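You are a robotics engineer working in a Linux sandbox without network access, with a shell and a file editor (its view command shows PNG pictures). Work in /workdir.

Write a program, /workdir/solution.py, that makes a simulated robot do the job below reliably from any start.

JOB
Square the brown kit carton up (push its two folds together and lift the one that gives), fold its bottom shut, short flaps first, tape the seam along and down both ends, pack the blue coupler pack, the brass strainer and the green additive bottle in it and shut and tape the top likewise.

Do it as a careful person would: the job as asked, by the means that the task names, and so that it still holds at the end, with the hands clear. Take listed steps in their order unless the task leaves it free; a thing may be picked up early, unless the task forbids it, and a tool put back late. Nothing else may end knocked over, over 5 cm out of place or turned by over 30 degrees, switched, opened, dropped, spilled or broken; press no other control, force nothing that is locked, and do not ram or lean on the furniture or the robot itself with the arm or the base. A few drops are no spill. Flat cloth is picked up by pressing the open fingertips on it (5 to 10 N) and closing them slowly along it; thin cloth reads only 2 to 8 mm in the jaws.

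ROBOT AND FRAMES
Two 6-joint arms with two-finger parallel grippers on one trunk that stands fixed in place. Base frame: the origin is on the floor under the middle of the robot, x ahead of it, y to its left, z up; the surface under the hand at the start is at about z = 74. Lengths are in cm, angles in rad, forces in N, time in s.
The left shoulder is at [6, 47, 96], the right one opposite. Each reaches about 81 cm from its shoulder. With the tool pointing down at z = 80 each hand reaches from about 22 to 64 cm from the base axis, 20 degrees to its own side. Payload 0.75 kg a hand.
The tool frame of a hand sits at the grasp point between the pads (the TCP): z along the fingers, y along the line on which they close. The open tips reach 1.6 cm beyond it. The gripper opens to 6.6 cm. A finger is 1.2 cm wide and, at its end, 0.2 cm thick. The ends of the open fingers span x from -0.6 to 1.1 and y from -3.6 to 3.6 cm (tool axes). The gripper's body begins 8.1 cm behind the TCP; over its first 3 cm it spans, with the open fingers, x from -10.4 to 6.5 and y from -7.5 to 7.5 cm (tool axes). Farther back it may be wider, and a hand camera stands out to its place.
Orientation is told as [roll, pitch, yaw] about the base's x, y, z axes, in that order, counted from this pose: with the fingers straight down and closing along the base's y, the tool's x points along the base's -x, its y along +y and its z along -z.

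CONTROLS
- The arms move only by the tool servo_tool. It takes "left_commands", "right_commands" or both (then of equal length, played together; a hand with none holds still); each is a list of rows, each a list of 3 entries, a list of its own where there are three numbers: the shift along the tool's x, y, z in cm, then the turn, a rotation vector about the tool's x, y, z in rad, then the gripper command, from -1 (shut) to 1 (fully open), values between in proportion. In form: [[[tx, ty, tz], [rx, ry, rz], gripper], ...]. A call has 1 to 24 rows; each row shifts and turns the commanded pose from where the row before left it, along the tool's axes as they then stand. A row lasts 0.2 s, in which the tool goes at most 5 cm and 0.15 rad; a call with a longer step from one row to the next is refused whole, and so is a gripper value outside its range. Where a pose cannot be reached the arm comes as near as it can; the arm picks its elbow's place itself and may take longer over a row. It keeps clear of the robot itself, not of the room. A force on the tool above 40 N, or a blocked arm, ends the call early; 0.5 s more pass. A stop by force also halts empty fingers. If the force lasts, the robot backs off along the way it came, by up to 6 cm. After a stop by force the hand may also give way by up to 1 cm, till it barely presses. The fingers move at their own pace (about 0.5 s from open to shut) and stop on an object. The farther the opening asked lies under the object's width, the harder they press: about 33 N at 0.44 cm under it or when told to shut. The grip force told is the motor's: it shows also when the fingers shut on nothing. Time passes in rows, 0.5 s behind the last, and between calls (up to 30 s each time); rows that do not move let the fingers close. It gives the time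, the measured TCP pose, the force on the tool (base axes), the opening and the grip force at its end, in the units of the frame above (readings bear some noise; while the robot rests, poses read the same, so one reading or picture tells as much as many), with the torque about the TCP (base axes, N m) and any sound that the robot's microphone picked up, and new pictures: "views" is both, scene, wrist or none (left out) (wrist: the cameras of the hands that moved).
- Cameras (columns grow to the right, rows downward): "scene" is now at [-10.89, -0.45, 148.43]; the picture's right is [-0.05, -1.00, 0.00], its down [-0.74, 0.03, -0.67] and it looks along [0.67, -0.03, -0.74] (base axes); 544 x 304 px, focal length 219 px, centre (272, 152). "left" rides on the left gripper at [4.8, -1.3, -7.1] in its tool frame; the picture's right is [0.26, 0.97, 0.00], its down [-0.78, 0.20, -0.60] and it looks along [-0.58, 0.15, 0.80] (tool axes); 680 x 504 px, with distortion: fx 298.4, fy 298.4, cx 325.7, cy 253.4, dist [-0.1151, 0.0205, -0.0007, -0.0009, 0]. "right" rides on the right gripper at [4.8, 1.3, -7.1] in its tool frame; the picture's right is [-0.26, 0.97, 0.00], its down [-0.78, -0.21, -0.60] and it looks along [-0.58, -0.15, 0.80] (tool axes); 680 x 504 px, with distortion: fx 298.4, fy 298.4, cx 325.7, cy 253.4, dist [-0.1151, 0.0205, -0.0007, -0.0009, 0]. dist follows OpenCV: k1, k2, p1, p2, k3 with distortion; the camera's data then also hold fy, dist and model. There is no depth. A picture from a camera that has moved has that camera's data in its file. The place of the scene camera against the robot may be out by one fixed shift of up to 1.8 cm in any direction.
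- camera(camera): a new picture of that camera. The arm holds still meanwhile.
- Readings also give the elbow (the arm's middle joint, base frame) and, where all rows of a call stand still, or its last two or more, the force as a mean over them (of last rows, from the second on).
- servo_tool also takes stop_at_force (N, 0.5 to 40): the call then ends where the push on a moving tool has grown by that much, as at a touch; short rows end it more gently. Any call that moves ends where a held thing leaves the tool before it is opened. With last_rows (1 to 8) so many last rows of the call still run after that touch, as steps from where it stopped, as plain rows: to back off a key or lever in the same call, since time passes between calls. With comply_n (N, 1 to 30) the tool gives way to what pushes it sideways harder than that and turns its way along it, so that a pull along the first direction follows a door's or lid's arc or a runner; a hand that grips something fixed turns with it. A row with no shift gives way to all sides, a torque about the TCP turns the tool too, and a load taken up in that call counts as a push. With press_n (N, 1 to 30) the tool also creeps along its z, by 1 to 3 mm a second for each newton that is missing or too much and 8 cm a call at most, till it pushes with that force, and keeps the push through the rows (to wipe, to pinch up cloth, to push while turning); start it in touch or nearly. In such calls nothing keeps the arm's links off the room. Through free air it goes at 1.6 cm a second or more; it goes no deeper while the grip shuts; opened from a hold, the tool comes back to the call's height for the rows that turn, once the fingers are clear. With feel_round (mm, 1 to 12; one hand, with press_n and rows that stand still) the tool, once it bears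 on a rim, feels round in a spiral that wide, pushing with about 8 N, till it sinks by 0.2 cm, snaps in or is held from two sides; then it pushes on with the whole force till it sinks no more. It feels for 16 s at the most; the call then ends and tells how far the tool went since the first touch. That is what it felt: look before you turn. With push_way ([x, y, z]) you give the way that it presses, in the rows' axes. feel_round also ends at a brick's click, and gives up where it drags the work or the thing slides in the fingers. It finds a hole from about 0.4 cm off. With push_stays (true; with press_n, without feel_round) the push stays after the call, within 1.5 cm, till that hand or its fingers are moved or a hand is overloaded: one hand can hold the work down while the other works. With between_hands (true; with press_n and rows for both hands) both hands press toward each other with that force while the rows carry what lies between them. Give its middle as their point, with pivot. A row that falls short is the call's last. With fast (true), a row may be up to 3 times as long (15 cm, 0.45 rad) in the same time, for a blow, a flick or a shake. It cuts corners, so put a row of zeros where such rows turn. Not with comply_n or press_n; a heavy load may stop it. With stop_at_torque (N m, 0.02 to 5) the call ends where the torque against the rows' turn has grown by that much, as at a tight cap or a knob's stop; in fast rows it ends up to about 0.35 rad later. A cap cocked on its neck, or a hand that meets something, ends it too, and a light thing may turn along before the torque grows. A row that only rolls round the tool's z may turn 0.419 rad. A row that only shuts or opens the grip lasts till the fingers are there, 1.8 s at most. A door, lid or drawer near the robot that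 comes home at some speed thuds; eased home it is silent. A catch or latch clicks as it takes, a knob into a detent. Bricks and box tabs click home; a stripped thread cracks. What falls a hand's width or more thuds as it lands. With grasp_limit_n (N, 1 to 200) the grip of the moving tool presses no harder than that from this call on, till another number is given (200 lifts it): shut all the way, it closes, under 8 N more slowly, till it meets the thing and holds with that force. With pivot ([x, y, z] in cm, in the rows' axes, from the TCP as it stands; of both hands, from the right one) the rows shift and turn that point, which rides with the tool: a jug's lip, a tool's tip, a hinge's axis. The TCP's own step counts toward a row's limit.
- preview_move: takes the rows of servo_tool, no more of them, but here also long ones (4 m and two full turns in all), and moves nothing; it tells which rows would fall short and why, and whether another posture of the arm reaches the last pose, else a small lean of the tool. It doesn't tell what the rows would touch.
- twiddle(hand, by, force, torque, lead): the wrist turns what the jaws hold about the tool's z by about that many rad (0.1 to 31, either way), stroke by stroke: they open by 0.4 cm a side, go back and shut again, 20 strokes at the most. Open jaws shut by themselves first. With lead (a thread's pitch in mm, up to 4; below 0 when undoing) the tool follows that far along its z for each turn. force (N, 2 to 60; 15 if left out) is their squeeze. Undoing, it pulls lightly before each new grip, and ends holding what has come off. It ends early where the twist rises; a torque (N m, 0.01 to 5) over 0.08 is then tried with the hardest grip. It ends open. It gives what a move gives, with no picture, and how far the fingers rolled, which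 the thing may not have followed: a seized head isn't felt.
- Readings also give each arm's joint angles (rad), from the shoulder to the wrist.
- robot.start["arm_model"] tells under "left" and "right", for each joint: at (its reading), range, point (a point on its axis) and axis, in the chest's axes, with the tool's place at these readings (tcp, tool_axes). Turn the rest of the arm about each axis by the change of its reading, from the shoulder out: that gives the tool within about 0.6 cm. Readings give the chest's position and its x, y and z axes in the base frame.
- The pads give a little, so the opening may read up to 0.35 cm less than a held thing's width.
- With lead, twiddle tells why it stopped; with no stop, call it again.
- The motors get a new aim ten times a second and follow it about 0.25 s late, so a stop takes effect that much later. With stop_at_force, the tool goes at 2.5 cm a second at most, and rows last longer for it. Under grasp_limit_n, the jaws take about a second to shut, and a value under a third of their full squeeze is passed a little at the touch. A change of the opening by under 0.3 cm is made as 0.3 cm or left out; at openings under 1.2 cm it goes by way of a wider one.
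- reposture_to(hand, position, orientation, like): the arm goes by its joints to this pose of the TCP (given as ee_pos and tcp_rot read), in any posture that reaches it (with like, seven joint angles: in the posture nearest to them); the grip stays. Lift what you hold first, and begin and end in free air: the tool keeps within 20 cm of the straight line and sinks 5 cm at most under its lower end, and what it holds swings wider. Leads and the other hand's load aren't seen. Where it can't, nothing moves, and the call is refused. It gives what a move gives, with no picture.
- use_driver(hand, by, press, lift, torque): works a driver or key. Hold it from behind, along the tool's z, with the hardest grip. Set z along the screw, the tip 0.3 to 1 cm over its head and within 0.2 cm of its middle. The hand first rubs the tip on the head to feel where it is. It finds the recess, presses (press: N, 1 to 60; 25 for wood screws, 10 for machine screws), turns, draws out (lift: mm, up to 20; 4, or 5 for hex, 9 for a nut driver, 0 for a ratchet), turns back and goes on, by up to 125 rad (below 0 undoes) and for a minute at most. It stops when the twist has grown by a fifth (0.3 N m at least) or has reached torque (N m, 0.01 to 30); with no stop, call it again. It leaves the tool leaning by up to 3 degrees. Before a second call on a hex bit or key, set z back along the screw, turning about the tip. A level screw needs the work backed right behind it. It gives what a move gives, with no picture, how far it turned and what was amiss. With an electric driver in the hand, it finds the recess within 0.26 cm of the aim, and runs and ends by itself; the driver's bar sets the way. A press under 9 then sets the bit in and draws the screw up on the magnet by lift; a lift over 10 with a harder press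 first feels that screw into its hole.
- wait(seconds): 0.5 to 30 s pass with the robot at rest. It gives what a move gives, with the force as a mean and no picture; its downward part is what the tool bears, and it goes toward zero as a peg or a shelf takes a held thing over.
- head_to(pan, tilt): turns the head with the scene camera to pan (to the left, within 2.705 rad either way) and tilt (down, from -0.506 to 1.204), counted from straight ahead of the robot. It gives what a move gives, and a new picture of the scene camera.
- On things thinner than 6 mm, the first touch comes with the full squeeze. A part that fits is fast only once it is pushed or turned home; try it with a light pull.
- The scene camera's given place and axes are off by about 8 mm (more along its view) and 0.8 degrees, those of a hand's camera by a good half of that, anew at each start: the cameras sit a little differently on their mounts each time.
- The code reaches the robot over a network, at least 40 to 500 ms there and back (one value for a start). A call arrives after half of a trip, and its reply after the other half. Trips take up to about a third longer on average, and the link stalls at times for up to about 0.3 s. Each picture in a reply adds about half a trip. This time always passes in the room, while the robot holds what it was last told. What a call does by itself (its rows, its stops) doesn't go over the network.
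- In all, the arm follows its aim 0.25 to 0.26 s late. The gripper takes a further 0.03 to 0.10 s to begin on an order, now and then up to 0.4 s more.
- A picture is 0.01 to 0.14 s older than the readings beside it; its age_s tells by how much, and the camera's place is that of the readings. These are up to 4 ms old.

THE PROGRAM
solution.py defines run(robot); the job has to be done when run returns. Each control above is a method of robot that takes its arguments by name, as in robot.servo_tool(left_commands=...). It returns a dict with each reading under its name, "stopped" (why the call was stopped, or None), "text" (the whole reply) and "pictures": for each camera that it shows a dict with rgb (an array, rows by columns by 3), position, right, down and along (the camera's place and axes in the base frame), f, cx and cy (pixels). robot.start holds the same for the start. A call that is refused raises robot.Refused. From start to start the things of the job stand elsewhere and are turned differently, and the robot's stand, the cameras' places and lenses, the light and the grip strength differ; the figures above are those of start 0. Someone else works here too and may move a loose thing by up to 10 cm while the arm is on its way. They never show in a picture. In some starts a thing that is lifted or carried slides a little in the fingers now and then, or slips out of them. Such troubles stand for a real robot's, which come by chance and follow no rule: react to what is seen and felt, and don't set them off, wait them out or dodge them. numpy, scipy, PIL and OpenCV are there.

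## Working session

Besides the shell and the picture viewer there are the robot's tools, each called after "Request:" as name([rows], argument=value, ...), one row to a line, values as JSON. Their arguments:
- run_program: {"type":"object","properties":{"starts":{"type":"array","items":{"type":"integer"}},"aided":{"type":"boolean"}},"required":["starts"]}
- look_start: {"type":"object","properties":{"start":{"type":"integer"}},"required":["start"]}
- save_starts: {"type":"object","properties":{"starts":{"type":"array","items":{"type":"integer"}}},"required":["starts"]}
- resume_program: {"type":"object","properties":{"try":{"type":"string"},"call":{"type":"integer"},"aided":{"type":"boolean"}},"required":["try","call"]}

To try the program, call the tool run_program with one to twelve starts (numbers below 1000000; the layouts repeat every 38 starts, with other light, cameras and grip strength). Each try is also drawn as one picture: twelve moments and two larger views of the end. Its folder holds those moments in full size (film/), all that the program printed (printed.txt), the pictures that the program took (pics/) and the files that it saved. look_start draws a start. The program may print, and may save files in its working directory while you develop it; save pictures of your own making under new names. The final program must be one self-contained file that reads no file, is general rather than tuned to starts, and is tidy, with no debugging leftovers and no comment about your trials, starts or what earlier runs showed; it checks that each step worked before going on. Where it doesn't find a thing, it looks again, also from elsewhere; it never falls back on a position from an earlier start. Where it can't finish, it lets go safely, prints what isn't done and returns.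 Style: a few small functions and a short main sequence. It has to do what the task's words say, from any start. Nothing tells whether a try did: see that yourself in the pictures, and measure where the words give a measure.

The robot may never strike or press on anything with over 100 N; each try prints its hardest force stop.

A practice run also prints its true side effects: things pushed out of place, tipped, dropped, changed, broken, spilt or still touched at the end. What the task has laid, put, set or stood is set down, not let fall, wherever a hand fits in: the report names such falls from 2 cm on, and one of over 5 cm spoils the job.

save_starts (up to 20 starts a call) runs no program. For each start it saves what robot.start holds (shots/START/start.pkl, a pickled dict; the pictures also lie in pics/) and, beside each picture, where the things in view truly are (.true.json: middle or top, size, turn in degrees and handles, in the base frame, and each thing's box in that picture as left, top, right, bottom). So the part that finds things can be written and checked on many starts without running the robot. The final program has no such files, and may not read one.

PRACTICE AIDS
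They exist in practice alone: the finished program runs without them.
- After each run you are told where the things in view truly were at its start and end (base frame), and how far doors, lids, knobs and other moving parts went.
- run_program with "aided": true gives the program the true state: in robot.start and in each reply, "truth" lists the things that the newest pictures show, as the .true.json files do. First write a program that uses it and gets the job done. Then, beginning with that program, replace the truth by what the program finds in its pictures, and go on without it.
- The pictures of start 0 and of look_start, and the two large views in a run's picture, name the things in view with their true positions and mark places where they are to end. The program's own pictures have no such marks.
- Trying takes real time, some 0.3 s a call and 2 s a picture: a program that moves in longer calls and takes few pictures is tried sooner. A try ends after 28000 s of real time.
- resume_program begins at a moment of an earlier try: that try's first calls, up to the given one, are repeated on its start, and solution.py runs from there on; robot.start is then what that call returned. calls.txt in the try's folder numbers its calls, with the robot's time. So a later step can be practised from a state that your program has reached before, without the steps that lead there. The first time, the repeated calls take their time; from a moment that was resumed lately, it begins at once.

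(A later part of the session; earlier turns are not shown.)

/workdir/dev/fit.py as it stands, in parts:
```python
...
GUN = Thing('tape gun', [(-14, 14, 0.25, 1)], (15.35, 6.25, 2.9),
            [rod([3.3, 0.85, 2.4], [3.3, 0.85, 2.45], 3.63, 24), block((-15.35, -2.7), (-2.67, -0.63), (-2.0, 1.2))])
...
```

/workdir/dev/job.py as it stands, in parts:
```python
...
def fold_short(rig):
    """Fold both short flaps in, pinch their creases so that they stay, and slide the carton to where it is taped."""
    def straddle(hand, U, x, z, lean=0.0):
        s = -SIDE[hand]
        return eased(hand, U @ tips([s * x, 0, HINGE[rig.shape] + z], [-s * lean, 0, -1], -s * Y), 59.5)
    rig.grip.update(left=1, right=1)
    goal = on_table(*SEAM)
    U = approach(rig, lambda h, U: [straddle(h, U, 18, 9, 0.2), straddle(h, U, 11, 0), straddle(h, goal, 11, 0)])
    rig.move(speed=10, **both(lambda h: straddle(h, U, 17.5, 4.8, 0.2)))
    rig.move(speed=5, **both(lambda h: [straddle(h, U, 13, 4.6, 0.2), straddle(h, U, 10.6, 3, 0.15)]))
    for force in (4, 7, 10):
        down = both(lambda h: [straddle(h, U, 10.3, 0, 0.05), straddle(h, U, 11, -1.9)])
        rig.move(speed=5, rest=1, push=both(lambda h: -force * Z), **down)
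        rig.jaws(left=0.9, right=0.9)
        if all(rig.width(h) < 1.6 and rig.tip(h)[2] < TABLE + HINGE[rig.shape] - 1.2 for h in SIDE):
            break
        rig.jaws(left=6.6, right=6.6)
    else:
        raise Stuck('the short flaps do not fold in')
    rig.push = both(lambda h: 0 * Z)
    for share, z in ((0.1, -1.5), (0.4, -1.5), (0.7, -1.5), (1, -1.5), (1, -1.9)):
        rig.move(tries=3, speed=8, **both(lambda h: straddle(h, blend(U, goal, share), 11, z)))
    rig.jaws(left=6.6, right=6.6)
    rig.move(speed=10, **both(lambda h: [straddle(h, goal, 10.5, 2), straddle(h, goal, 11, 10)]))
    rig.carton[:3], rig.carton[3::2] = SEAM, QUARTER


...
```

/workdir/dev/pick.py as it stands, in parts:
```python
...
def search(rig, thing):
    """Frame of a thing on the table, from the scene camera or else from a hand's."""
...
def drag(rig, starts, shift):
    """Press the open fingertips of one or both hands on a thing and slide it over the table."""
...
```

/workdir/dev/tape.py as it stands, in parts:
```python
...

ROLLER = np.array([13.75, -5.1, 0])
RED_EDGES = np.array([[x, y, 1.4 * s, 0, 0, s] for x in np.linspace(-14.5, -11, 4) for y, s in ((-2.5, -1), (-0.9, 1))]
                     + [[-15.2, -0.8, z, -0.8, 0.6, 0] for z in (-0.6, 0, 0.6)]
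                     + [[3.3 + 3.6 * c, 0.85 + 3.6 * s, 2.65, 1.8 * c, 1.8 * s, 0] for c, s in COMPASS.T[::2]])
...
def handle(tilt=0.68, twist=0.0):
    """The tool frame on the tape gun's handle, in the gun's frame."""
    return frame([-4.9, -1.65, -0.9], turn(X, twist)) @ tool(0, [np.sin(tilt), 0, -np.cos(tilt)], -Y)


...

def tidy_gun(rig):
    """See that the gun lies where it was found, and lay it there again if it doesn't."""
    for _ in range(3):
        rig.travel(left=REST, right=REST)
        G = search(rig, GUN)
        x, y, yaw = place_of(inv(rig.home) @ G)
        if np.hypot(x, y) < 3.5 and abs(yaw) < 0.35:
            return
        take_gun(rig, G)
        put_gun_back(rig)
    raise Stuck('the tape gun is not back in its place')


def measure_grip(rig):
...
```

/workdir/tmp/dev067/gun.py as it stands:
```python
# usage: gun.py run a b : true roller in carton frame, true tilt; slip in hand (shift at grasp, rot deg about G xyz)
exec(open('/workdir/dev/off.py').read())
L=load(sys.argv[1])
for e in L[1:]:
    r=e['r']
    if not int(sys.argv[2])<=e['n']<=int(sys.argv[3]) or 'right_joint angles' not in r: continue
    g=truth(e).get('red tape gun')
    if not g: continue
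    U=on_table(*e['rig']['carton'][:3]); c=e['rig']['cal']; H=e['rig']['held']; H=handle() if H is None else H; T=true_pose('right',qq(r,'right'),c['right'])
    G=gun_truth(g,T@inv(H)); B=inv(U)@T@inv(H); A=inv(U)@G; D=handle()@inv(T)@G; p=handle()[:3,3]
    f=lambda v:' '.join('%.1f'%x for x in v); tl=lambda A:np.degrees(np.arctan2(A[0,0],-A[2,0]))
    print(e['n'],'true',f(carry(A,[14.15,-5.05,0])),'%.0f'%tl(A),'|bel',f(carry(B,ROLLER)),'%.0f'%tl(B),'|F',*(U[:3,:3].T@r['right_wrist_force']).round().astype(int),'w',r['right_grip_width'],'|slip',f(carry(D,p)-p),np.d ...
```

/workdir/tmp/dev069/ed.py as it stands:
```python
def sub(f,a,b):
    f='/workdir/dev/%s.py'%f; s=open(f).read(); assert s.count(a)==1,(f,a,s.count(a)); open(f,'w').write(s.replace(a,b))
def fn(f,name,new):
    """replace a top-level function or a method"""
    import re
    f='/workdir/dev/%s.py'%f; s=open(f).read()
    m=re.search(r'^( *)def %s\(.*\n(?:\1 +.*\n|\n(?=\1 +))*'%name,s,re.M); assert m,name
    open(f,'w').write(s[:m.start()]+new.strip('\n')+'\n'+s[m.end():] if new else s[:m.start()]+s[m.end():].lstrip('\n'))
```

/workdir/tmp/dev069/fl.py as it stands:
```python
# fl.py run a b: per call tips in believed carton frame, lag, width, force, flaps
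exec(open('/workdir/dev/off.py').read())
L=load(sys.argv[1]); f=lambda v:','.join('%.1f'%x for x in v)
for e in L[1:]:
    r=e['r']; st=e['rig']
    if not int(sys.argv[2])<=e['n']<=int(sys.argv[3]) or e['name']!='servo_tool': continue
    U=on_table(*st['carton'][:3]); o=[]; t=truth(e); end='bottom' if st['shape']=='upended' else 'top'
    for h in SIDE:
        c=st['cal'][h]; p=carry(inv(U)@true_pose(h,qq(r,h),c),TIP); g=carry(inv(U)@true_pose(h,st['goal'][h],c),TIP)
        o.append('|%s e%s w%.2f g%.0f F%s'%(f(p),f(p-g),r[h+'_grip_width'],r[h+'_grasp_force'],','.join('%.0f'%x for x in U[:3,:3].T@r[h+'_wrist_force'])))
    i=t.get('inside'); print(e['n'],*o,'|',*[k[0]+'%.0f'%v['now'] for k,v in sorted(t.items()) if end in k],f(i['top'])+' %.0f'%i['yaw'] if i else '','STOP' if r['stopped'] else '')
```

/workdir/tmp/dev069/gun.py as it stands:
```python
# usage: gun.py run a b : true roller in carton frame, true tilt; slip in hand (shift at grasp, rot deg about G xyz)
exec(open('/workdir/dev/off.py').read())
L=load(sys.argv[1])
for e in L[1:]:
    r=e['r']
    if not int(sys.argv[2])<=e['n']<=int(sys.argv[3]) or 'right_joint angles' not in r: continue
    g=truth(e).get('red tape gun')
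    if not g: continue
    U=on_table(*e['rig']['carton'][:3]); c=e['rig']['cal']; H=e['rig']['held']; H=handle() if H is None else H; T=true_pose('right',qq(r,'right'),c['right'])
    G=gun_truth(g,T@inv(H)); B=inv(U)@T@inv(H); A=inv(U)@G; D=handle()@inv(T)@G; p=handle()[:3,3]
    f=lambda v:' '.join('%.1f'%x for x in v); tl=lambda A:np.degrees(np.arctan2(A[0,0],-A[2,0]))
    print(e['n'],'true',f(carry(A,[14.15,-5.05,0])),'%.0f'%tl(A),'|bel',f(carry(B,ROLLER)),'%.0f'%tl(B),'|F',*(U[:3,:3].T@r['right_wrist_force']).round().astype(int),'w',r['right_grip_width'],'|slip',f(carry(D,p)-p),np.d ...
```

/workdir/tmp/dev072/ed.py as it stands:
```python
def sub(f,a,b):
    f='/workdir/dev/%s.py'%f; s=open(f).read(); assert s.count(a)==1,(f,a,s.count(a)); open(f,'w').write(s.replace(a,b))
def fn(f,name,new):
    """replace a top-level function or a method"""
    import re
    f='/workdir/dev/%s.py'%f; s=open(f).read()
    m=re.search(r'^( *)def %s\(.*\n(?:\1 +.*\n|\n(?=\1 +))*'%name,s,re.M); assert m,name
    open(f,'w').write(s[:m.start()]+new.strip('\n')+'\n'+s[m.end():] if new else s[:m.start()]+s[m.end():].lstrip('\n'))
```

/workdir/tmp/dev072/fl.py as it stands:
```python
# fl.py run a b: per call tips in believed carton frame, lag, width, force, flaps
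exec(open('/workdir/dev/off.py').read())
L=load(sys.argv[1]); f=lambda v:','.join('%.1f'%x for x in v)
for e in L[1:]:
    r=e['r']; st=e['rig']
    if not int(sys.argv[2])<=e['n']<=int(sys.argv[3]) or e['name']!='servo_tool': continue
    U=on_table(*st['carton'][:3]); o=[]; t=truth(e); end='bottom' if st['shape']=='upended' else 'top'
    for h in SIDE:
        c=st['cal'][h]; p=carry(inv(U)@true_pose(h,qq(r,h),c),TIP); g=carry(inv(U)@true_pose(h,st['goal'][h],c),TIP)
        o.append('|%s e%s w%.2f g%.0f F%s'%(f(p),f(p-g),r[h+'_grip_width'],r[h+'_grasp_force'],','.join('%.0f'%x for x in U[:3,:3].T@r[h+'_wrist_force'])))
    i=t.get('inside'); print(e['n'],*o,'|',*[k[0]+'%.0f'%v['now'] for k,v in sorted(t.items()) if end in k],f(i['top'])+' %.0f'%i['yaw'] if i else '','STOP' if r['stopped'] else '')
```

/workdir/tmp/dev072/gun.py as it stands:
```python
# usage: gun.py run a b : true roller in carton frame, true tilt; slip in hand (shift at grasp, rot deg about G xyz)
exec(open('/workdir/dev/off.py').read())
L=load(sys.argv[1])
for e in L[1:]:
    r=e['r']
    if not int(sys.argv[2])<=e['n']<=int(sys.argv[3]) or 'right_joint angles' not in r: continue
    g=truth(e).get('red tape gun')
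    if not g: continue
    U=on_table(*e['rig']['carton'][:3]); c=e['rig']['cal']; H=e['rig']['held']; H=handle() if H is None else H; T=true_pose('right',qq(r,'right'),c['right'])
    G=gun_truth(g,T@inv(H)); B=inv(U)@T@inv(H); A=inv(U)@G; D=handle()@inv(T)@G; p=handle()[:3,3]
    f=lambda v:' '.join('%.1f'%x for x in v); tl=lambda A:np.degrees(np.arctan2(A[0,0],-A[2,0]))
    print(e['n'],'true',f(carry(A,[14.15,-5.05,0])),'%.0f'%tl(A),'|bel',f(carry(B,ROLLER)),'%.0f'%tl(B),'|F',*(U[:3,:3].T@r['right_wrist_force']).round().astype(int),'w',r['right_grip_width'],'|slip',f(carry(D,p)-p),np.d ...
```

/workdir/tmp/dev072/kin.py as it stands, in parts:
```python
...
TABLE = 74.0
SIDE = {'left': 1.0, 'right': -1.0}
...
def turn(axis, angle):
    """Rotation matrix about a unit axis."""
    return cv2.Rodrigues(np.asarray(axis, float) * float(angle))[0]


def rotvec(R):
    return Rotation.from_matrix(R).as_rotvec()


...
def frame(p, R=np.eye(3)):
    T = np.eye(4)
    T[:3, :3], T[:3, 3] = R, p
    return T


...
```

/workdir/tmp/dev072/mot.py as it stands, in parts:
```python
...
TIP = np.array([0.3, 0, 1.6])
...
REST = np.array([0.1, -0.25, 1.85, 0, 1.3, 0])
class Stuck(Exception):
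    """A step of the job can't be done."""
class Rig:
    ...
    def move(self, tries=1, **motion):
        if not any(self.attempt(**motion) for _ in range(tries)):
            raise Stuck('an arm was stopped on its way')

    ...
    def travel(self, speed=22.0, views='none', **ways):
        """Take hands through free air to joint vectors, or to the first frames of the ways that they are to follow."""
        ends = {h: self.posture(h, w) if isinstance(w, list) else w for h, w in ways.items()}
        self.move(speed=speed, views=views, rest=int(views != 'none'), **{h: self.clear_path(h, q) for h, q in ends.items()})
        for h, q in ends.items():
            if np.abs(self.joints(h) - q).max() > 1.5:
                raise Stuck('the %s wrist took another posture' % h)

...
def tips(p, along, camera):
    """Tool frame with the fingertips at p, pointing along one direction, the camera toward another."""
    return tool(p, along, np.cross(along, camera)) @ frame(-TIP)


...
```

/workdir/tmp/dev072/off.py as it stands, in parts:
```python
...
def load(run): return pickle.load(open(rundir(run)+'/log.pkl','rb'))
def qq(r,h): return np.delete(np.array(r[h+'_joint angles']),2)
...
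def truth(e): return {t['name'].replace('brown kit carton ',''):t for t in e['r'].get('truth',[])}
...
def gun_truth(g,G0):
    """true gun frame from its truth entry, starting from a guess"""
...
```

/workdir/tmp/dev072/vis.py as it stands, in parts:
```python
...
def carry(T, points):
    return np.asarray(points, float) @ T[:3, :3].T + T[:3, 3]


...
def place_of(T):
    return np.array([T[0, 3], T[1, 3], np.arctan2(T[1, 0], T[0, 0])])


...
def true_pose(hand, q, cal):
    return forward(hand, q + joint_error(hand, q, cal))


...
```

Request:
run_program(starts=[70,71,72,74,75,128], aided=true)

```text
start 70: the program ran to its end; ended at 801 s after 423 calls; force stops 0; side effects: none; picture: runs/074_start70/film.png
truly, at the start (base frame, cm): brown kit carton middle [50.9, -14.1, 74.2], turned -82.0 degrees; blue coupler pack middle [46.1, 26.0, 75.7], turned 34.0 degrees; brown kit carton inside top [46.0, -14.8, 81.8], turned -82.0 degrees; brass strainer middle [35.5, 15.4, 75.2], turned 37.0 degrees; green additive bottle middle [45.7, 10.3, 77.9], turned -160.0 degrees; brown kit carton left bottom flap middle [41.6, -11.8, 74.8], turned to 0.0 degrees (shut 90.0, open 0.0); brown kit carton front bottom flap middle [41.6, -15.4, 74.2], turned to 0.0 degrees (shut 90.0, open 0.0); brown kit carton left wall middle [50.5, -10.6, 74.8], turned to 2.0 degrees (shut 90.0, open 0.0); brown kit carton back bottom flap middle [43.7, -30.2, 75.1], turned to 0.0 degrees (shut 90.0, open 0.0); brown kit carton left top flap middle [59.4, -9.4, 74.8], turned to 0.0 degrees (shut 90.0, open 0.0); brown kit carton front top flap middle [60.2, -12.8, 74.2], turned to 0.0 degrees (shut 90.0, open 0.0)
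truly, at the end (base frame, cm): brown kit carton middle [33.8, -11.6, 79.7], turned 150.0 degrees; blue coupler pack middle [41.1, -7.5, 76.4], turned 60.0 degrees; brown kit carton inside top [37.6, -4.9, 74.8], turned 150.0 degrees; brass strainer middle [32.5, -5.9, 75.8], turned -26.0 degrees; green additive bottle middle [37.5, -1.5, 78.3], turned -121.0 degrees; brown kit carton front top flap middle [35.3, -9.0, 87.8], turned to 49.6 degrees (shut 90.0, open 0.0); brown kit carton left top flap middle [43.7, -8.6, 84.4], turned to 97.4 degrees (shut 90.0, open 0.0); red tape gun middle [65.9, -30.8, 76.9], turned 84.0 degrees; brown kit carton left wall middle [47.1, -10.4, 79.7], turned to 87.5 degrees (shut 90.0, open 0.0)
truly, parts that move: brown kit carton left bottom flap turns from 90 (shut) to 0 (open) degrees: 0 at the start, -0.1 to 166.5 on the way, 89.7 at the end; brown kit carton front bottom flap turns from 90 (shut) to 0 (open) degrees: 0 at the start, 0 to 90.5 on the way, 90 at the end; brown kit carton left wall turns from 90 (shut) to 0 (open) degrees: 2 at the start, 2 to 135 on the way, 87.5 at the end; brown kit carton back bottom flap turns from 90 (shut) to 0 (open) degrees: 0 at the start, 0 to 90.6 on the way, 90 at the end; brown kit carton left top flap turns from 90 (shut) to 0 (open) degrees: 0 at the start, 0 to 164.8 on the way, 97.4 at the end; brown kit carton front top flap turns from 90 (shut) to 0 (open) degrees: 0 at the start, -95.9 to 90.5 on the way, 49.6 at the end; brown kit carton back wall turns from 90 (shut) to 0 (open) degrees: 178 at the start, 45 to 178 on the way, 92.5 at the end; brown kit carton back top flap turns from 90 (shut) to 0 (open) degrees: 0 at the start, -95.1 to 90.4 on the way, 50 at the end
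[1@11] [2@64] [3@100] [4@117]   STOP 126 row 4 (left hand): the held thing left the tool
  STOP 152 row 6 (right hand): the held thing left the tool
Trouble: an arm was stopped on its way.
  at 154 ['shut:1558', 'tape:1510', 'take_gun:1368']
[5@231] [6@249] [7@258] [8@325]   STOP 334 row 1 (left hand): the held thing left the tool
Trouble: the long flaps do not fold in.
  at 350 ['shut:1557']
  STOP 366 row 3 (right hand): the held thing left the tool
  STOP 394 row 11 (right hand): the held thing left the tool
Trouble: an arm was stopped on its way.
  at 396 ['shut:1558', 'tape:1513', 'start_strip:1453', 'travel:467']
Trouble: the right hand cannot reach [ 67.9 -35.2  83.5].
  at 406 ['shut:1549', 'tidy_gun:1388', 'take_gun:1353', 'over_gun:1335']
Trouble: the right hand cannot reach [ 68.  -35.3  83.5].
  at 416 ['shut:1549', 'tidy_gun:1388', 'take_gun:1353', 'over_gun:1335']
GAVE UP
[-0.1   0.   -3.19] [0.   0.25 0.   0.   0.   0.   0.   0.   0.   0.   0.   0.   0.25 0.25 0.25] [0.5  0.25 0.25]

start 71: the program ran to its end; ended at 889 s after 397 calls; force stops 0; side effects: none; picture: runs/074_start71/film.png
truly, at the start (base frame, cm): brown kit carton middle [45.6, -18.8, 74.2], turned -67.0 degrees; blue coupler pack middle [60.2, 16.9, 75.7], turned -53.0 degrees; brown kit carton inside top [41.0, -20.7, 81.8], turned -67.0 degrees; brass strainer middle [56.7, 1.2, 75.2], turned -164.0 degrees; green additive bottle middle [42.7, 13.4, 77.9], turned 176.0 degrees; brown kit carton left wall middle [44.2, -15.5, 74.8], turned to 2.0 degrees (shut 90.0, open 0.0); brown kit carton left bottom flap middle [36.0, -19.0, 74.8], turned to 0.0 degrees (shut 90.0, open 0.0); brown kit carton left top flap middle [52.5, -12.0, 74.8], turned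 to 0.0 degrees (shut 90.0, open 0.0); brown kit carton front bottom flap middle [37.0, -22.4, 74.2], turned to 0.0 degrees (shut 90.0, open 0.0); brown kit carton front top flap middle [54.2, -15.1, 74.2], turned to 0.0 degrees (shut 90.0, open 0.0); brown kit carton back bottom flap middle [42.8, -36.2, 75.1], turned to 0.0 degrees (shut 90.0, open 0.0); brown kit carton back wall middle [51.4, -32.6, 75.1], turned to 178.0 degrees (shut 90.0, open 0.0)
truly, at the end (base frame, cm): brown kit carton middle [34.5, -12.5, 79.7], turned 153.0 degrees; blue coupler pack middle [41.1, -8.7, 76.4], turned -118.0 degrees; brown kit carton inside top [38.0, -5.7, 74.8], turned 153.0 degrees; brass strainer middle [32.3, -6.4, 75.8], turned 149.0 degrees; green additive bottle middle [37.5, -2.5, 78.3], turned -115.0 degrees; red tape gun middle [51.3, -59.4, 76.9], turned 6.0 degrees; brown kit carton front top flap middle [36.3, -9.1, 85.3], turned to 90.5 degrees (shut 90.0, open 0.0); brown kit carton left top flap middle [44.3, -9.1, 84.2], turned to 100.7 degrees (shut 90.0, open 0.0); brown kit carton left wall middle [47.7, -10.7, 79.7], turned to 87.4 degrees (shut 90.0, open 0.0)
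truly, parts that move: brown kit carton left wall turns from 90 (shut) to 0 (open) degrees: 2 at the start, 2 to 135 on the way, 87.4 at the end; brown kit carton left bottom flap turns from 90 (shut) to 0 (open) degrees: 0 at the start, 0 to 168.1 on the way, 89.7 at the end; brown kit carton left top flap turns from 90 (shut) to 0 (open) degrees: 0 at the start, 0 to 167.3 on the way, 100.7 at the end; brown kit carton front bottom flap turns from 90 (shut) to 0 (open) degrees: 0 at the start, -0.1 to 90.5 on the way, 90 at the end; brown kit carton front top flap turns from 90 (shut) to 0 (open) degrees: 0 at the start, -101.7 to 90.6 on the way, 90.5 at the end; brown kit carton back bottom flap turns from 90 (shut) to 0 (open) degrees: 0 at the start, -0.5 to 90.5 on the way, 90 at the end; brown kit carton back wall turns from 90 (shut) to 0 (open) degrees: 178 at the start, 45 to 178 on the way, 92.6 at the end; brown kit carton back top flap turns from 90 (shut) to 0 (open) degrees: 0 at the start, -98 to 90.3 on the way, 90.3 at the end
[1@11] [2@65] [3@108] [4@125]   STOP 134 row 1 (right hand): the held thing left the tool
  STOP 135 ft hand): the held thing left the tool
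[5@209] [6@227] [7@236]   MSG 237 left hand out of reach, approached as far as the arm can row 17 (row 17: the arm can't take that pose from this posture; short by 1.3 cm and 0.052 rad)
Trouble: an arm was stopped on its way.
  at 239 ['pack:1303', 'travel:467']
[8@311]   STOP 320 row 3 (left hand): the held thing left the tool
[end@397]
[ 0.01  0.   -0.08] [0. 0. 0. 0. 0. 0. 0. 0. 0. 0. 0. 0. 0. 0. 0.] [-0.25 -0.25 -0.25] [ 0.03  0.   -0.91] [0. 0. 0. 0. 0. 0. 0. 0. 0. 0. 0. 0. 0. 0. 0.] [0. 0. 0.]

start 72: the program ran to its end; ended at 957 s after 440 calls; force stops 0; side effects: none; picture: runs/074_start72/film.png
truly, at the start (base frame, cm): brown kit carton middle [39.7, -7.9, 74.2], turned -98.0 degrees; blue coupler pack middle [40.6, 27.3, 75.7], turned -9.0 degrees; brown kit carton inside top [34.8, -7.2, 81.8], turned -98.0 degrees; brass strainer middle [45.6, 15.6, 75.2], turned 167.0 degrees; green additive bottle middle [58.7, 16.6, 77.9], turned -157.0 degrees; brown kit carton left bottom flap middle [31.3, -3.1, 74.8], turned to 0.0 degrees (shut 90.0, open 0.0); brown kit carton front bottom flap middle [30.4, -6.6, 74.2], turned to 0.0 degrees (shut 90.0, open 0.0); brown kit carton back bottom flap middle [28.4, -21.4, 75.1], turned to 0.0 degrees (shut 90.0, open 0.0); brown kit carton left wall middle [40.2, -4.4, 74.8], turned to 2.0 degrees (shut 90.0, open 0.0); brown kit carton back wall middle [37.7, -22.7, 75.1], turned to 178.0 degrees (shut 90.0, open 0.0); brown kit carton left top flap middle [49.1, -5.6, 74.8], turned to 0.0 degrees (shut 90.0, open 0.0); brown kit carton front top flap middle [49.0, -9.2, 74.2], turned to 0.0 degrees (shut 90.0, open 0.0); brown kit carton back top flap middle [47.0, -24.0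, 75.1], turned to 0.0 degrees (shut 90.0, open 0.0)
truly, at the end (base frame, cm): brown kit carton middle [34.7, -12.2, 79.7], turned 152.0 degrees; blue coupler pack middle [41.1, -8.8, 76.4], turned -117.0 degrees; brown kit carton inside top [38.2, -5.4, 74.8], turned 152.0 degrees; brass strainer middle [32.8, -6.4, 75.8], turned 153.0 degrees; green additive bottle middle [38.0, -2.2, 78.2], turned -116.0 degrees; red tape gun middle [41.7, -48.9, 76.9], turned 7.0 degrees; brown kit carton front top flap middle [36.4, -8.8, 85.3], turned to 90.4 degrees (shut 90.0, open 0.0); brown kit carton left top flap middle [44.5, -8.8, 84.1], turned to 102.5 degrees (shut 90.0, open 0.0); brown kit carton left wall middle [47.9, -10.4, 79.7], turned to 87.4 degrees (shut 90.0, open 0.0)
truly, parts that move: brown kit carton left bottom flap turns from 90 (shut) to 0 (open) degrees: 0 at the start, 0 to 163.7 on the way, 89.7 at the end; brown kit carton front bottom flap turns from 90 (shut) to 0 (open) degrees: 0 at the start, 0 to 90.5 on the way, 90 at the end; brown kit carton back bottom flap turns from 90 (shut) to 0 (open) degrees: 0 at the start, 0 to 90.4 on the way, 90 at the end; brown kit carton left wall turns from 90 (shut) to 0 (open) degrees: 2 at the start, 2 to 135 on the way, 87.4 at the end; brown kit carton back wall turns from 90 (shut) to 0 (open) degrees: 178 at the start, 45 to 178 on the way, 92.6 at the end; brown kit carton left top flap turns from 90 (shut) to 0 (open) degrees: 0 at the start, 0 to 172 on the way, 102.5 at the end; brown kit carton front top flap turns from 90 (shut) to 0 (open) degrees: 0 at the start, -97.2 to 90.6 on the way, 90.4 at the end; brown kit carton back top flap turns from 90 (shut) to 0 (open) degrees: 0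 at the start, -99.3 to 90.6 on the way, 90.5 at the end
[1@11] [2@66] [3@102] [4@119]   STOP 128 row 1 (left hand): the held thing left the tool
  STOP 131 row 1 (right hand): the held thing left the tool
  STOP 132 ght hand): the held thing left the tool
[5@207] [6@225] [7@234]   STOP 248 row 14 (left hand): the held thing left the tool
Trouble: the blue coupler pack slipped out of the hand.
  at 250 ['pack:1313']
[8@327]   STOP 336 row 2 (right hand): the held thing left the tool
  STOP 337 ght hand): the held thing left the tool
  STOP 338 ght hand): the held thing left the tool
  STOP 339 row 1 (right hand): the held thing left the tool
  STOP 342 row 1 (right hand): the held thing left the tool
  STOP 345 row 1 (right hand): the held thing left the tool
Trouble: an arm was stopped on its way.
  at 347 ['shut:1554', 'fold_short:1196']
  STOP 348 ght hand): the held thing left the tool
  STOP 349 ght hand): the held thing left the tool
  STOP 363 row 1 (right hand): the held thing left the tool
[end@440]
[-0.03  0.   -2.72] [0.   0.   0.   0.   0.   0.   0.   0.   0.   0.   0.   0.   0.25 0.25 0.  ] [0.25 0.   0.  ] [-0.13  0.   -3.47] [ 0.    0.    0.    0.    0.    0.    0.    0.    0.    0.    0.   -0.25  0.25  0.    0.  ] [0.25 0.25 0.25]

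start 74: the program ran to its end; ended at 799 s after 397 calls; force stops 0; side effects: none; picture: runs/074_start74/film.png
truly, at the start (base frame, cm): brown kit carton middle [38.3, -9.5, 74.2], turned -111.0 degrees; blue coupler pack middle [54.0, 14.1, 75.7], turned 20.0 degrees; brown kit carton inside top [33.7, -7.7, 81.8], turned -111.0 degrees; brass strainer middle [30.7, 13.6, 75.2], turned 119.0 degrees; green additive bottle middle [43.2, 14.4, 77.9], turned 38.0 degrees; brown kit carton back wall middle [33.0, -23.5, 75.1], turned to 178.0 degrees (shut 90.0, open 0.0); brown kit carton back top flap middle [41.7, -26.8, 75.1], turned to 0.0 degrees (shut 90.0, open 0.0); brown kit carton back bottom flap middle [24.2, -20.1, 75.1], turned to 0.0 degrees (shut 90.0, open 0.0); brown kit carton left wall middle [39.6, -6.2, 74.8], turned to 2.0 degrees (shut 90.0, open 0.0); brown kit carton front top flap middle [47.1, -12.8, 74.2], turned to 0.0 degrees (shut 90.0, open 0.0); brown kit carton left top flap middle [48.0, -9.4, 74.8], turned to 0.0 degrees (shut 90.0, open 0.0); brown kit carton front bottom flap middle [29.6, -6.1, 74.2], turned to 0.0 degrees (shut 90.0, open 0.0); brown kit carton left bottom flap middle [31.2, -3.0, 74.8], turned to 0.0 degrees (shut 90.0, open 0.0); leaflet middle [70.3, -20.8, 87.3], turned -86.0 degrees; red tape gun middle [41.4, -48.8, 76.9], turned 5.0 degrees
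truly, at the end (base frame, cm): brown kit carton middle [33.9, -12.9, 79.7], turned 151.0 degrees; blue coupler pack middle [41.1, -9.2, 76.4], turned 62.0 degrees; brown kit carton inside top [37.6, -6.2, 74.8], turned 151.0 degrees; brass strainer middle [33.0, -7.2, 75.8], turned 155.0 degrees; green additive bottle middle [37.7, -2.9, 78.2], turned 62.0 degrees; red tape gun middle [41.9, -49.0, 76.9], turned 5.0 degrees; brown kit carton front top flap middle [35.8, -9.6, 85.3], turned to 90.5 degrees (shut 90.0, open 0.0); brown kit carton left top flap middle [43.8, -9.7, 84.3], turned to 99.2 degrees (shut 90.0, open 0.0); brown kit carton left wall middle [47.1, -11.4, 79.7], turned to 87.5 degrees (shut 90.0, open 0.0); leaflet middle [70.3, -20.8, 87.3], turned -86.0 degrees
truly, parts that move: brown kit carton back wall turns from 90 (shut) to 0 (open) degrees: 178 at the start, 45 to 178 on the way, 92.5 at the end; brown kit carton back top flap turns from 90 (shut) to 0 (open) degrees: 0 at the start, -92.8 to 90.5 on the way, 90.5 at the end; brown kit carton back bottom flap turns from 90 (shut) to 0 (open) degrees: 0 at the start, -1.3 to 90.4 on the way, 90 at the end; brown kit carton left wall turns from 90 (shut) to 0 (open) degrees: 2 at the start, 2 to 135 on the way, 87.5 at the end; brown kit carton front top flap turns from 90 (shut) to 0 (open) degrees: 0 at the start, -98.6 to 90.6 on the way, 90.5 at the end; brown kit carton left top flap turns from 90 (shut) to 0 (open) degrees: 0 at the start, 0 to 170.7 on the way, 99.2 at the end; brown kit carton front bottom flap turns from 90 (shut) to 0 (open) degrees: 0 at the start, -0.3 to 90.3 on the way, 90 at the end; brown kit carton left bottom flap turns from 90 (shut) to 0 (open) degrees: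 0 at the start, 0 to 156.5 on the way, 89.7 at the end
[1@11] [2@62] [3@99] [4@116]   STOP 125 row 1 (left hand): the held thing left the tool
  STOP 126 ght hand): the held thing left the tool
  STOP 127 ght hand): the held thing left the tool
  STOP 129 row 2 (left hand): the held thing left the tool
[5@203] [6@221] [7@230] [8@298]   STOP 307 row 1 (left hand): the held thing left the tool
  STOP 308 ft hand): the held thing left the tool
  STOP 312 row 2 (right hand): the held thing left the tool
  STOP 313 ght hand): the held thing left the tool
  STOP 316 row 1 (right hand): the held thing left the tool
  STOP 321 row 1 (right hand): the held thing left the tool
  STOP 324 row 1 (right hand): the held thing left the tool
  STOP 326 ght hand): the held thing left the tool
[end@397]
[ 0.03  0.   -0.91] [0.   0.   0.   0.   0.   0.   0.   0.   0.   0.   0.   0.   0.25 0.25 0.25] [0.25 0.25 0.25] [-0.01  0.   -2.37] [0.   0.   0.   0.   0.   0.   0.   0.   0.   0.   0.   0.   0.25 0.   0.  ] [0.25 0.25 0.25]

start 75: the program ran to its end; ended at 932 s after 380 calls; force stops 0; side effects: none; picture: runs/074_start75/film.png
truly, at the start (base frame, cm): brown kit carton middle [46.4, -11.2, 74.2], turned -95.0 degrees; blue coupler pack middle [54.5, 14.0, 75.7], turned 87.0 degrees; brown kit carton inside top [41.4, -10.8, 81.8], turned -95.0 degrees; brass strainer middle [30.8, 12.9, 75.2], turned -171.0 degrees; green additive bottle middle [42.1, 10.6, 77.9], turned 141.0 degrees; brown kit carton left bottom flap middle [37.7, -7.0, 74.8], turned to 0.0 degrees (shut 90.0, open 0.0); brown kit carton front bottom flap middle [37.0, -10.4, 74.2], turned to 0.0 degrees (shut 90.0, open 0.0); brown kit carton back bottom flap middle [35.8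, -25.4, 75.1], turned to 0.0 degrees (shut 90.0, open 0.0); brown kit carton left wall middle [46.6, -7.7, 74.8], turned to 2.0 degrees (shut 90.0, open 0.0); brown kit carton back wall middle [45.1, -26.2, 75.1], turned to 178.0 degrees (shut 90.0, open 0.0); brown kit carton left top flap middle [55.6, -8.4, 74.8], turned to 0.0 degrees (shut 90.0, open 0.0); brown kit carton front top flap middle [55.7, -12.0, 74.2], turned to 0.0 degrees (shut 90.0, open 0.0); brown kit carton back top flap middle [54.5, -26.9, 75.1], turned to 0.0 degrees (shut 90.0, open 0.0); leaflet middle [70.9, -7.4, 87.3], turned -88.0 degrees
truly, at the end (base frame, cm): brown kit carton middle [34.9, -12.8, 79.7], turned 152.0 degrees; blue coupler pack middle [41.7, -9.3, 76.4], turned 63.0 degrees; brown kit carton inside top [38.6, -6.1, 74.8], turned 152.0 degrees; brass strainer middle [33.4, -7.0, 75.8], turned 156.0 degrees; green additive bottle middle [38.5, -3.2, 78.2], turned -114.0 degrees; red tape gun middle [42.2, -49.1, 76.9], turned 6.0 degrees; brown kit carton front top flap middle [36.7, -9.4, 85.3], turned to 90.4 degrees (shut 90.0, open 0.0); brown kit carton left top flap middle [44.7, -9.5, 84.5], turned to 96.8 degrees (shut 90.0, open 0.0); brown kit carton left wall middle [48.1, -11.2, 79.7], turned to 87.4 degrees (shut 90.0, open 0.0)
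truly, parts that move: brown kit carton left bottom flap turns from 90 (shut) to 0 (open) degrees: 0 at the start, 0 to 160.9 on the way, 89.7 at the end; brown kit carton front bottom flap turns from 90 (shut) to 0 (open) degrees: 0 at the start, 0 to 90.5 on the way, 90 at the end; brown kit carton back bottom flap turns from 90 (shut) to 0 (open) degrees: 0 at the start, 0 to 90.5 on the way, 90 at the end; brown kit carton left wall turns from 90 (shut) to 0 (open) degrees: 2 at the start, 2 to 135 on the way, 87.4 at the end; brown kit carton back wall turns from 90 (shut) to 0 (open) degrees: 178 at the start, 45 to 178 on the way, 92.6 at the end; brown kit carton left top flap turns from 90 (shut) to 0 (open) degrees: 0 at the start, 0 to 163 on the way, 96.8 at the end; brown kit carton front top flap turns from 90 (shut) to 0 (open) degrees: 0 at the start, -100.4 to 90.5 on the way, 90.4 at the end; brown kit carton back top flap turns from 90 (shut) to 0 (open) degrees: 0 at the start, -95.9 to 90.5 on the way, 90.5 at the end
[1@11] [2@68] [3@105] [4@122] [5@207] [6@225] [7@234] [8@296]   STOP 305 row 1 (right hand): the held thing left the tool
[end@380]
[-0.21  0.   -3.78] [0. 0. 0. 0. 0. 0. 0. 0. 0. 0. 0. 0. 0. 0. 0.] [ 0.   -0.25 -0.25] [-0.17  0.   -3.51] [0.   0.   0.   0.   0.   0.   0.   0.   0.   0.   0.   0.   0.25 0.   0.  ] [ 0.    0.   -0.25]

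start 128: the program ran to its end; ended at 890 s after 400 calls; force stops 0; side effects: none; picture: runs/074_start128/film.png
truly, at the start (base frame, cm): brown kit carton middle [38.9, 4.8, 74.2], turned -61.0 degrees; blue coupler pack middle [48.3, 31.0, 75.7], turned -74.0 degrees; brown kit carton inside top [34.5, 2.4, 81.8], turned -61.0 degrees; brass strainer middle [39.2, 26.5, 75.2], turned 99.0 degrees; green additive bottle middle [53.8, 15.1, 77.9], turned 168.0 degrees; brown kit carton front bottom flap middle [30.6, 0.3, 74.2], turned to 0.0 degrees (shut 90.0, open 0.0); brown kit carton left bottom flap middle [29.3, 3.5, 74.8], turned to 0.0 degrees (shut 90.0, open 0.0); brown kit carton back bottom flap middle [37.8, -12.9, 75.1], turned to 0.0 degrees (shut 90.0, open 0.0); brown kit carton left wall middle [37.2, 7.8, 74.8], turned to 2.0 degrees (shut 90.0, open 0.0); brown kit carton back wall middle [46.1, -8.4, 75.1], turned to 178.0 degrees (shut 90.0, open 0.0); brown kit carton left top flap middle [45.1, 12.1, 74.8], turned to 0.0 degrees (shut 90.0, open 0.0); brown kit carton front top flap middle [47.1, 9.2, 74.2], turned to 0.0 degrees (shut 90.0, open 0.0); brown kit carton back top flap middle [54.3, -3.9, 75.1], turned to 0.0 degrees (shut 90.0, open 0.0)
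truly, at the end (base frame, cm): brown kit carton middle [34.7, -12.7, 79.7], turned 153.0 degrees; blue coupler pack middle [41.3, -8.5, 76.4], turned -113.0 degrees; brown kit carton inside top [38.1, -5.8, 74.8], turned 153.0 degrees; brass strainer middle [32.6, -6.6, 75.8], turned 153.0 degrees; green additive bottle middle [38.3, -1.4, 78.2], turned -117.0 degrees; red tape gun middle [41.0, -48.5, 76.9], turned 4.0 degrees; brown kit carton front top flap middle [36.4, -9.3, 85.3], turned to 90.4 degrees (shut 90.0, open 0.0); brown kit carton left top flap middle [44.3, -9.1, 84.6], turned to 94.6 degrees (shut 90.0, open 0.0); brown kit carton left wall middle [47.8, -10.7, 79.7], turned to 87.4 degrees (shut 90.0, open 0.0)
truly, parts that move: brown kit carton front bottom flap turns from 90 (shut) to 0 (open) degrees: 0 at the start, 0 to 90.5 on the way, 90 at the end; brown kit carton left bottom flap turns from 90 (shut) to 0 (open) degrees: 0 at the start, 0 to 163.7 on the way, 89.7 at the end; brown kit carton back bottom flap turns from 90 (shut) to 0 (open) degrees: 0 at the start, 0 to 90.5 on the way, 90 at the end; brown kit carton left wall turns from 90 (shut) to 0 (open) degrees: 2 at the start, 2 to 135 on the way, 87.4 at the end; brown kit carton back wall turns from 90 (shut) to 0 (open) degrees: 178 at the start, 45 to 178 on the way, 92.6 at the end; brown kit carton left top flap turns from 90 (shut) to 0 (open) degrees: 0 at the start, 0 to 159.4 on the way, 94.6 at the end; brown kit carton front top flap turns from 90 (shut) to 0 (open) degrees: 0 at the start, -99.3 to 90.4 on the way, 90.4 at the end; brown kit carton back top flap turns from 90 (shut) to 0 (open) degrees: 0 at the start, -98.9 to 90.6 on the way, 90.5 at the end
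[1@11] [2@68] [3@110] [4@127]   STOP 136 row 2 (right hand): the held thing left the tool
  STOP 137 ght hand): the held thing left the tool
[5@210] [6@228] [7@237] [8@309]   STOP 318 row 3 (left hand): the held thing left the tool
[end@400]
[ 0.07  0.   -0.31] [0.   0.   0.   0.   0.   0.   0.   0.   0.   0.   0.   0.   0.25 0.25 0.25] [0.25 0.25 0.25] [ 0.05  0.   -0.23] [ 0.    0.    0.    0.    0.    0.    0.    0.    0.    0.    0.   -0.25  0.    0.    0.  ] [0.5  0.25 0.5 ]
```

```bash
cd /workdir; rm -rf tmp/dev074; cp -r dev tmp/dev074; python3 dev/gun.py 74.70 146 153 | cut -c1-150;  python3 dev/gun.py 74.70 176 192 | cut -c1-150; python3 dev/gun.py 74.70 386 396 | cut -c1-150; python3 - <<'E'
exec(open('/workdir/dev/off.py').read())
for d in sorted(glob.glob('runs/07[0234]*')):
    L=pickle.load(open(d+'/log.pkl','rb'))
    E=[e for e in L[1:] if e.get('rig') and e['rig']['held'] is not None and 'right_grasp_force' in e['r']]
    out=[]
    for e in E:
        if not any(x['n']==e['n']-1 or x['n']==e['n']-2 for x in E):
            g=truth(e).get('red tape gun'); T=true_pose('right',qq(e['r'],'right'),e['rig']['cal']['right'])
            if g:
                G=gun_truth(g,T@inv(handle())); H=inv(G)@T; out.append((e['n'],carry(H,TIP).round(1).tolist(),round(np.degrees(rotvec((handle()@inv(H))[:3,:3]))[1])))
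    print(d[5:],np.median([e['r']['right_grasp_force'] for e in E]),*out)
print(carry(handle(),TIP))
E
```

```text
146 true 42.6 -38.9 2.9 90 |bel 42.1 -38.8 13.5 102 |F 2 1 2 w 6.59 |slip -1.7 -0.1 -7.2 [ 0 10 -1] 
147 true 42.6 -38.9 2.9 90 |bel 42.3 -38.4 2.7 90 |F -3 0 2 w 6.59 |slip -0.3 -0.2 0.2 [ 0  0 -2] 
148 true 42.6 -38.9 2.9 90 |bel 42.2 -38.4 2.6 89 |F 2 -1 -3 w 6.59 |slip -0.2 -0.3 0.2 [ 0  0 -1] 
149 true 42.6 -38.9 2.9 90 |bel 42.3 -38.3 3.0 90 |F 3 0 -3 w 6.59 |slip -0.3 -0.2 -0.0 [ 0  0 -2] 
150 true 42.6 -38.9 2.9 90 |bel 42.2 -38.3 2.9 90 |F 1 0 -3 w 3.4 |slip -0.2 -0.3 0.0 [ 0  0 -2] 
151 true 42.6 -38.9 2.9 90 |bel 42.2 -38.4 2.9 90 |F 2 0 0 w 2.19 |slip -0.2 -0.2 0.0 [ 0  0 -2] 
152 true 42.7 -38.7 2.9 90 |bel 42.3 -38.5 12.1 100 |F 0 0 0 w 0.0 |slip -1.6 -0.4 -6.1 [0 9 0] 
153 true 42.7 -38.7 2.9 90 |bel 42.3 -38.5 12.1 100 |F 0 1 1 w 0.0 |slip -1.6 -0.4 -6.1 [0 9 0] 
176 true 43.4 -38.8 2.9 90 |bel 42.8 -38.8 13.6 102 |F 1 1 2 w 6.59 |slip -1.7 -0.5 -7.2 [ 0 10  0] 
177 true 43.4 -38.8 2.9 90 |bel 43.0 -38.1 3.0 90 |F -2 0 2 w 6.59 |slip -0.4 -0.3 -0.0 [ 0  0 -2] 
178 true 43.4 -38.8 2.9 90 |bel 42.9 -38.0 2.9 90 |F -2 1 2 w 3.38 |slip -0.3 -0.4 0.0 [ 0  0 -2] 
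179 true 43.4 -38.8 2.9 90 |bel 42.9 -38.0 2.7 90 |F -4 0 1 w 2.19 |slip -0.3 -0.3 0.1 [ 0  0 -2] 
180 true 43.1 -38.4 11.0 91 |bel 42.5 -38.4 13.8 102 |F 4 1 -7 w 2.19 |slip -0.2 -0.2 0.4 [-1 10 -1] 
181 true 43.1 -38.5 11.0 91 |bel 42.4 -38.4 13.8 102 |F 3 0 -7 w 2.19 |slip -0.2 -0.2 0.3 [-1 10 -1] 
183 true 16.0 0.1 27.3 -34 |bel 13.3 -1.7 27.9 -44 |F 1 0 -7 w 2.19 |slip -0.4 0.1 0.3 [ 1 10  0] 
184 true 17.6 2.9 20.4 4 |bel 16.2 -0.1 20.1 0 |F -3 -4 -7 w 2.19 |slip -0.4 0.5 0.3 [ 2 11 -1] 
186 true 15.2 -0.3 14.0 -3 |bel 15.0 -0.1 13.9 -3 |F -6 -6 -7 w 2.19 |slip -0.4 0.2 0.5 [ 0 10  0] 
187 true 13.7 -0.3 13.1 -4 |bel 13.5 -0.3 13.0 -3 |F 6 7 -2 w 2.19 |slip -0.4 0.4 0.5 [ 2 11  0] 
188 true 13.0 0.2 13.4 -0 |bel 11.1 0.2 13.8 -5 |F 8 4 -4 w 2.3 |slip -0.3 0.2 0.4 [ 3 11  5] rip
189 true 13.0 -0.2 15.9 0 |bel 10.8 0.1 16.4 -5 |F 1 -5 -8 w 2.32 |slip -0.3 0.3 0.5 [ 1 10  6] rip
190 true 12.9 -0.1 15.9 0 |bel 10.8 0.1 16.3 -6 |F 1 -6 -7 w 2.32 |slip -0.4 0.1 0.5 [ 1 11  6] 
191 true 12.9 -0.5 18.5 0 |bel 10.7 0.3 19.0 -5 |F -1 -7 -8 w 2.32 |slip -0.2 0.2 0.6 [-3 10  6] rip
192 true 13.5 -0.1 19.2 -2 |bel 12.9 -0.0 19.5 -3 |F -4 -6 -8 w 2.19 |slip -0.1 0.3 0.5 [ 3 11  1] 
386 true 47.6 -34.4 2.9 90 |bel 46.2 -34.3 13.7 103 |F -2 1 2 w 6.57 |slip -1.0 -0.5 -7.5 [ 0 10 -1] 
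387 true 47.6 -34.4 2.9 90 |bel 47.4 -33.9 2.9 90 |F -3 -1 1 w 6.57 |slip -0.5 -0.3 0.1 [ 0  0 -1] 
388 true 47.6 -34.4 2.9 90 |bel 47.4 -33.8 3.0 90 |F -2 -1 1 w 3.38 |slip -0.5 -0.3 0.0 [ 0  0 -1] 
389 true 47.6 -34.2 2.9 90 |bel 47.4 -33.7 2.9 90 |F -5 -1 5 w 2.19 |slip -0.5 -0.3 0.1 [ 0  0 -1] 
390 true 47.4 -34.1 10.8 91 |bel 46.8 -34.1 13.6 103 |F 3 0 -7 w 2.19 |slip -0.3 -0.3 0.4 [-1 10  0] 
391 true 47.4 -34.3 10.8 91 |bel 46.8 -34.2 13.7 103 |F 4 1 -6 w 2.19 |slip -0.3 -0.2 0.3 [-1 10 -1] 
393 true 17.5 0.3 20.4 -31 |bel 14.7 -1.2 21.0 -42 |F 0 0 -6 w 2.19 |slip -0.5 0.1 0.2 [ 0 10  0] 
070_start39 33.0 (149, [-5.0, -2.1, -1.9], 10) (322, [-4.9, -2.1, -2.0], 10) (398, [-5.1, -2.1, -1.9], 10) (473, [-4.9, -2.0, -1.9], 10) (548, [-4.8, -2.1, -1.9], 10)
070_start42 21.1 (159, [-3.4, -0.9, -1.8], 10) (345, [-3.5, -0.9, -1.9], 9)
070_start47 33.0 (157, [-4.2, -2.0, -1.9], 1) (335, [-4.6, -2.0, -2.1], 9)
070_start49 27.0 (160, [-4.2, -1.8, -1.9], 10) (332, [-4.4, -1.6, -2.1], 9)
070_start50 25.1 (145, [-3.1, -1.6, -1.9], 10) (320, [-3.1, -1.5, -1.8], 10)
070_start54 33.0 (172, [-3.9, -2.4, -2.2], 8) (233, [-4.1, -2.4, -1.9], 11) (315, [-3.8, -2.4, -2.0], 9)
072_start39 32.9 (155, [-4.8, -2.1, -1.8], 10) (341, [-4.8, -2.0, -1.9], 10)
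072_start52 23.95 (326, [-3.1, -1.1, -1.9], 9) (505, [-3.3, -1.1, -2.0], 4)
072_start54 33.0 (154, [-4.1, -2.3, -2.0], 10) (348, [-4.2, -2.5, -2.0], 9)
072_start58 32.9 (151, [-4.3, -1.4, -2.0], 3) (332, [-4.3, -1.4, -1.8], 1)
072_start59 32.0 (142, [-3.7, -1.6, -2.0], 9) (319, [-3.7, -1.6, -1.9], 9)
072_start61 30.0 (145, [-3.3, -1.4, -1.9], 10) (332, [-3.3, -1.4, -1.9], 9)
073_start62 27.0 (157, [-3.5, -1.3, -1.8], 10) (357, [-3.4, -1.4, -2.1], 9)
073_start64 27.0 (162, [-3.3, -1.5, -1.8], 11) (346, [-3.2, -1.5, -1.9], 11)
073_start66 20.0 (189, [-3.2, -1.9, -2.1], 10) (375, [-3.1, -1.9, -1.9], 11)
073_start67 33.05 (176, [-2.3, -1.1, -1.9], 10) (373, [-2.4, -1.1, -2.0], 10)
073_start69 33.0 (143, [-3.5, -1.6, -1.9], 2) (321, [-3.5, -1.5, -1.9], 7)
073_start90 27.1 (166, [-3.4, -1.0, -2.0], 9)
074_start128 27.0 (160, [-3.3, -1.2, -2.0], 2) (342, [-3.3, -1.2, -2.0], 2)
074_start70 25.9 (152, [-2.9, -1.2, 4.5], 9) (180, [-3.2, -1.4, -2.0], 10) (390, [-3.1, -1.4, -2.0], 10)
074_start71 33.0 (159, [-3.6, -1.6, -2.0], 0) (347, [-3.5, -1.5, -1.8], 2)
074_start72 21.95 (155, [-3.6, -1.8, -2.1], 9) (388, [-3.5, -1.8, -1.7], 11)
074_start74 30.1 (152, [-3.0, -1.4, -2.0], 3) (346, [-3.2, -1.3, -2.0], 7)
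074_start75 33.1 (156, [-4.2, -1.6, -1.8], 10) (330, [-4.2, -1.6, -1.9], 10)
[-3.66 -1.65 -1.96]
```

```bash
cd /workdir && cat > tmp/e.py <<'E'
exec(open('/workdir/dev/ed.py').read())
fn('tape','tidy_gun','''def tidy_gun(rig):
    """See that the gun lies where it was found; if it doesn't, slide it there by its hub and then turn it."""
    for _ in range(5):
        rig.travel(left=REST, right=REST)
        G = search(rig, GUN)
        x, y, yaw = place_of(inv(rig.home) @ G)
        if np.hypot(x, y) < 3.5 and abs(yaw) < 0.3:
            return
        hub, way = carry(G, HUB), carry(rig.home - G, HUB)
        shift = frame(way) if np.linalg.norm(way) > 8 else rig.home @ inv(G)
        drag(rig, {'right': tips(hub, -Z, turn(Z, -place_of(shift)[2] / 2) @ -X)}, shift)
    raise Stuck('the tape gun is not back in its place')
''')
sub('tape','''ROLLER = np.array([13.75, -5.1, 0])
''','''ROLLER = np.array([13.75, -5.1, 0])
HUB = np.array([3.3, 0.85, 2.3])
''')
sub('job','rig.move(tries=3, speed=8,','rig.move(tries=6, speed=8,')
E
python3 tmp/e.py; cat > tmp/s1.py <<'E'
exec(open('/workdir/dev/off.py').read())
for d in sorted(glob.glob(sys.argv[1])):
    L=pickle.load(open(d+'/log.pkl','rb')); E=[e for e in L[1:] if e['name']=='servo_tool']; out=[]
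    for a,b,c in zip(E,E[1:],E[2:]):
        if -0.8<a['rig']['grip']['left']<-0.6 and b['rig']['grip']['left']>0.9:
            top=truth(c).get('inside',{}).get('top',truth(c).get('inside',{}).get('centre',[0,0,0]))[2]<80
            end='top' if top else 'bottom'; H=10.9 if top else 18.35
            ang=lambda e,s:[v for k,v in truth(e).get(s+' '+end+' flap',{}).items() if k in('angle','turned_to','at','now')]
            z=[carry(true_pose(h,qq(a['r'],h),a['rig']['cal'][h]),TIP)[2]-TABLE-H for h in SIDE]
            out.append('%d%s w%.2f/%.2f g%.0f/%.0f z%.1f/%.1f %s->%s'%(a['n'],end[0],a['r']['left_grip_width'],a['r']['right_grip_width'],a['r']['left_grasp_force'],a['r']['right_grasp_force'],*z,*[[round(x) for s in(('right','left') if top else('left','right')) for x in ang(e,s)] for e in(a,c)]))
    print(d[14:],' | '.join(out))
E
grep -n "flap" dev/fl.py | cut -c1-260
```

```text
1:# fl.py run a b: per call tips in believed carton frame, lag, width, force, flaps
```

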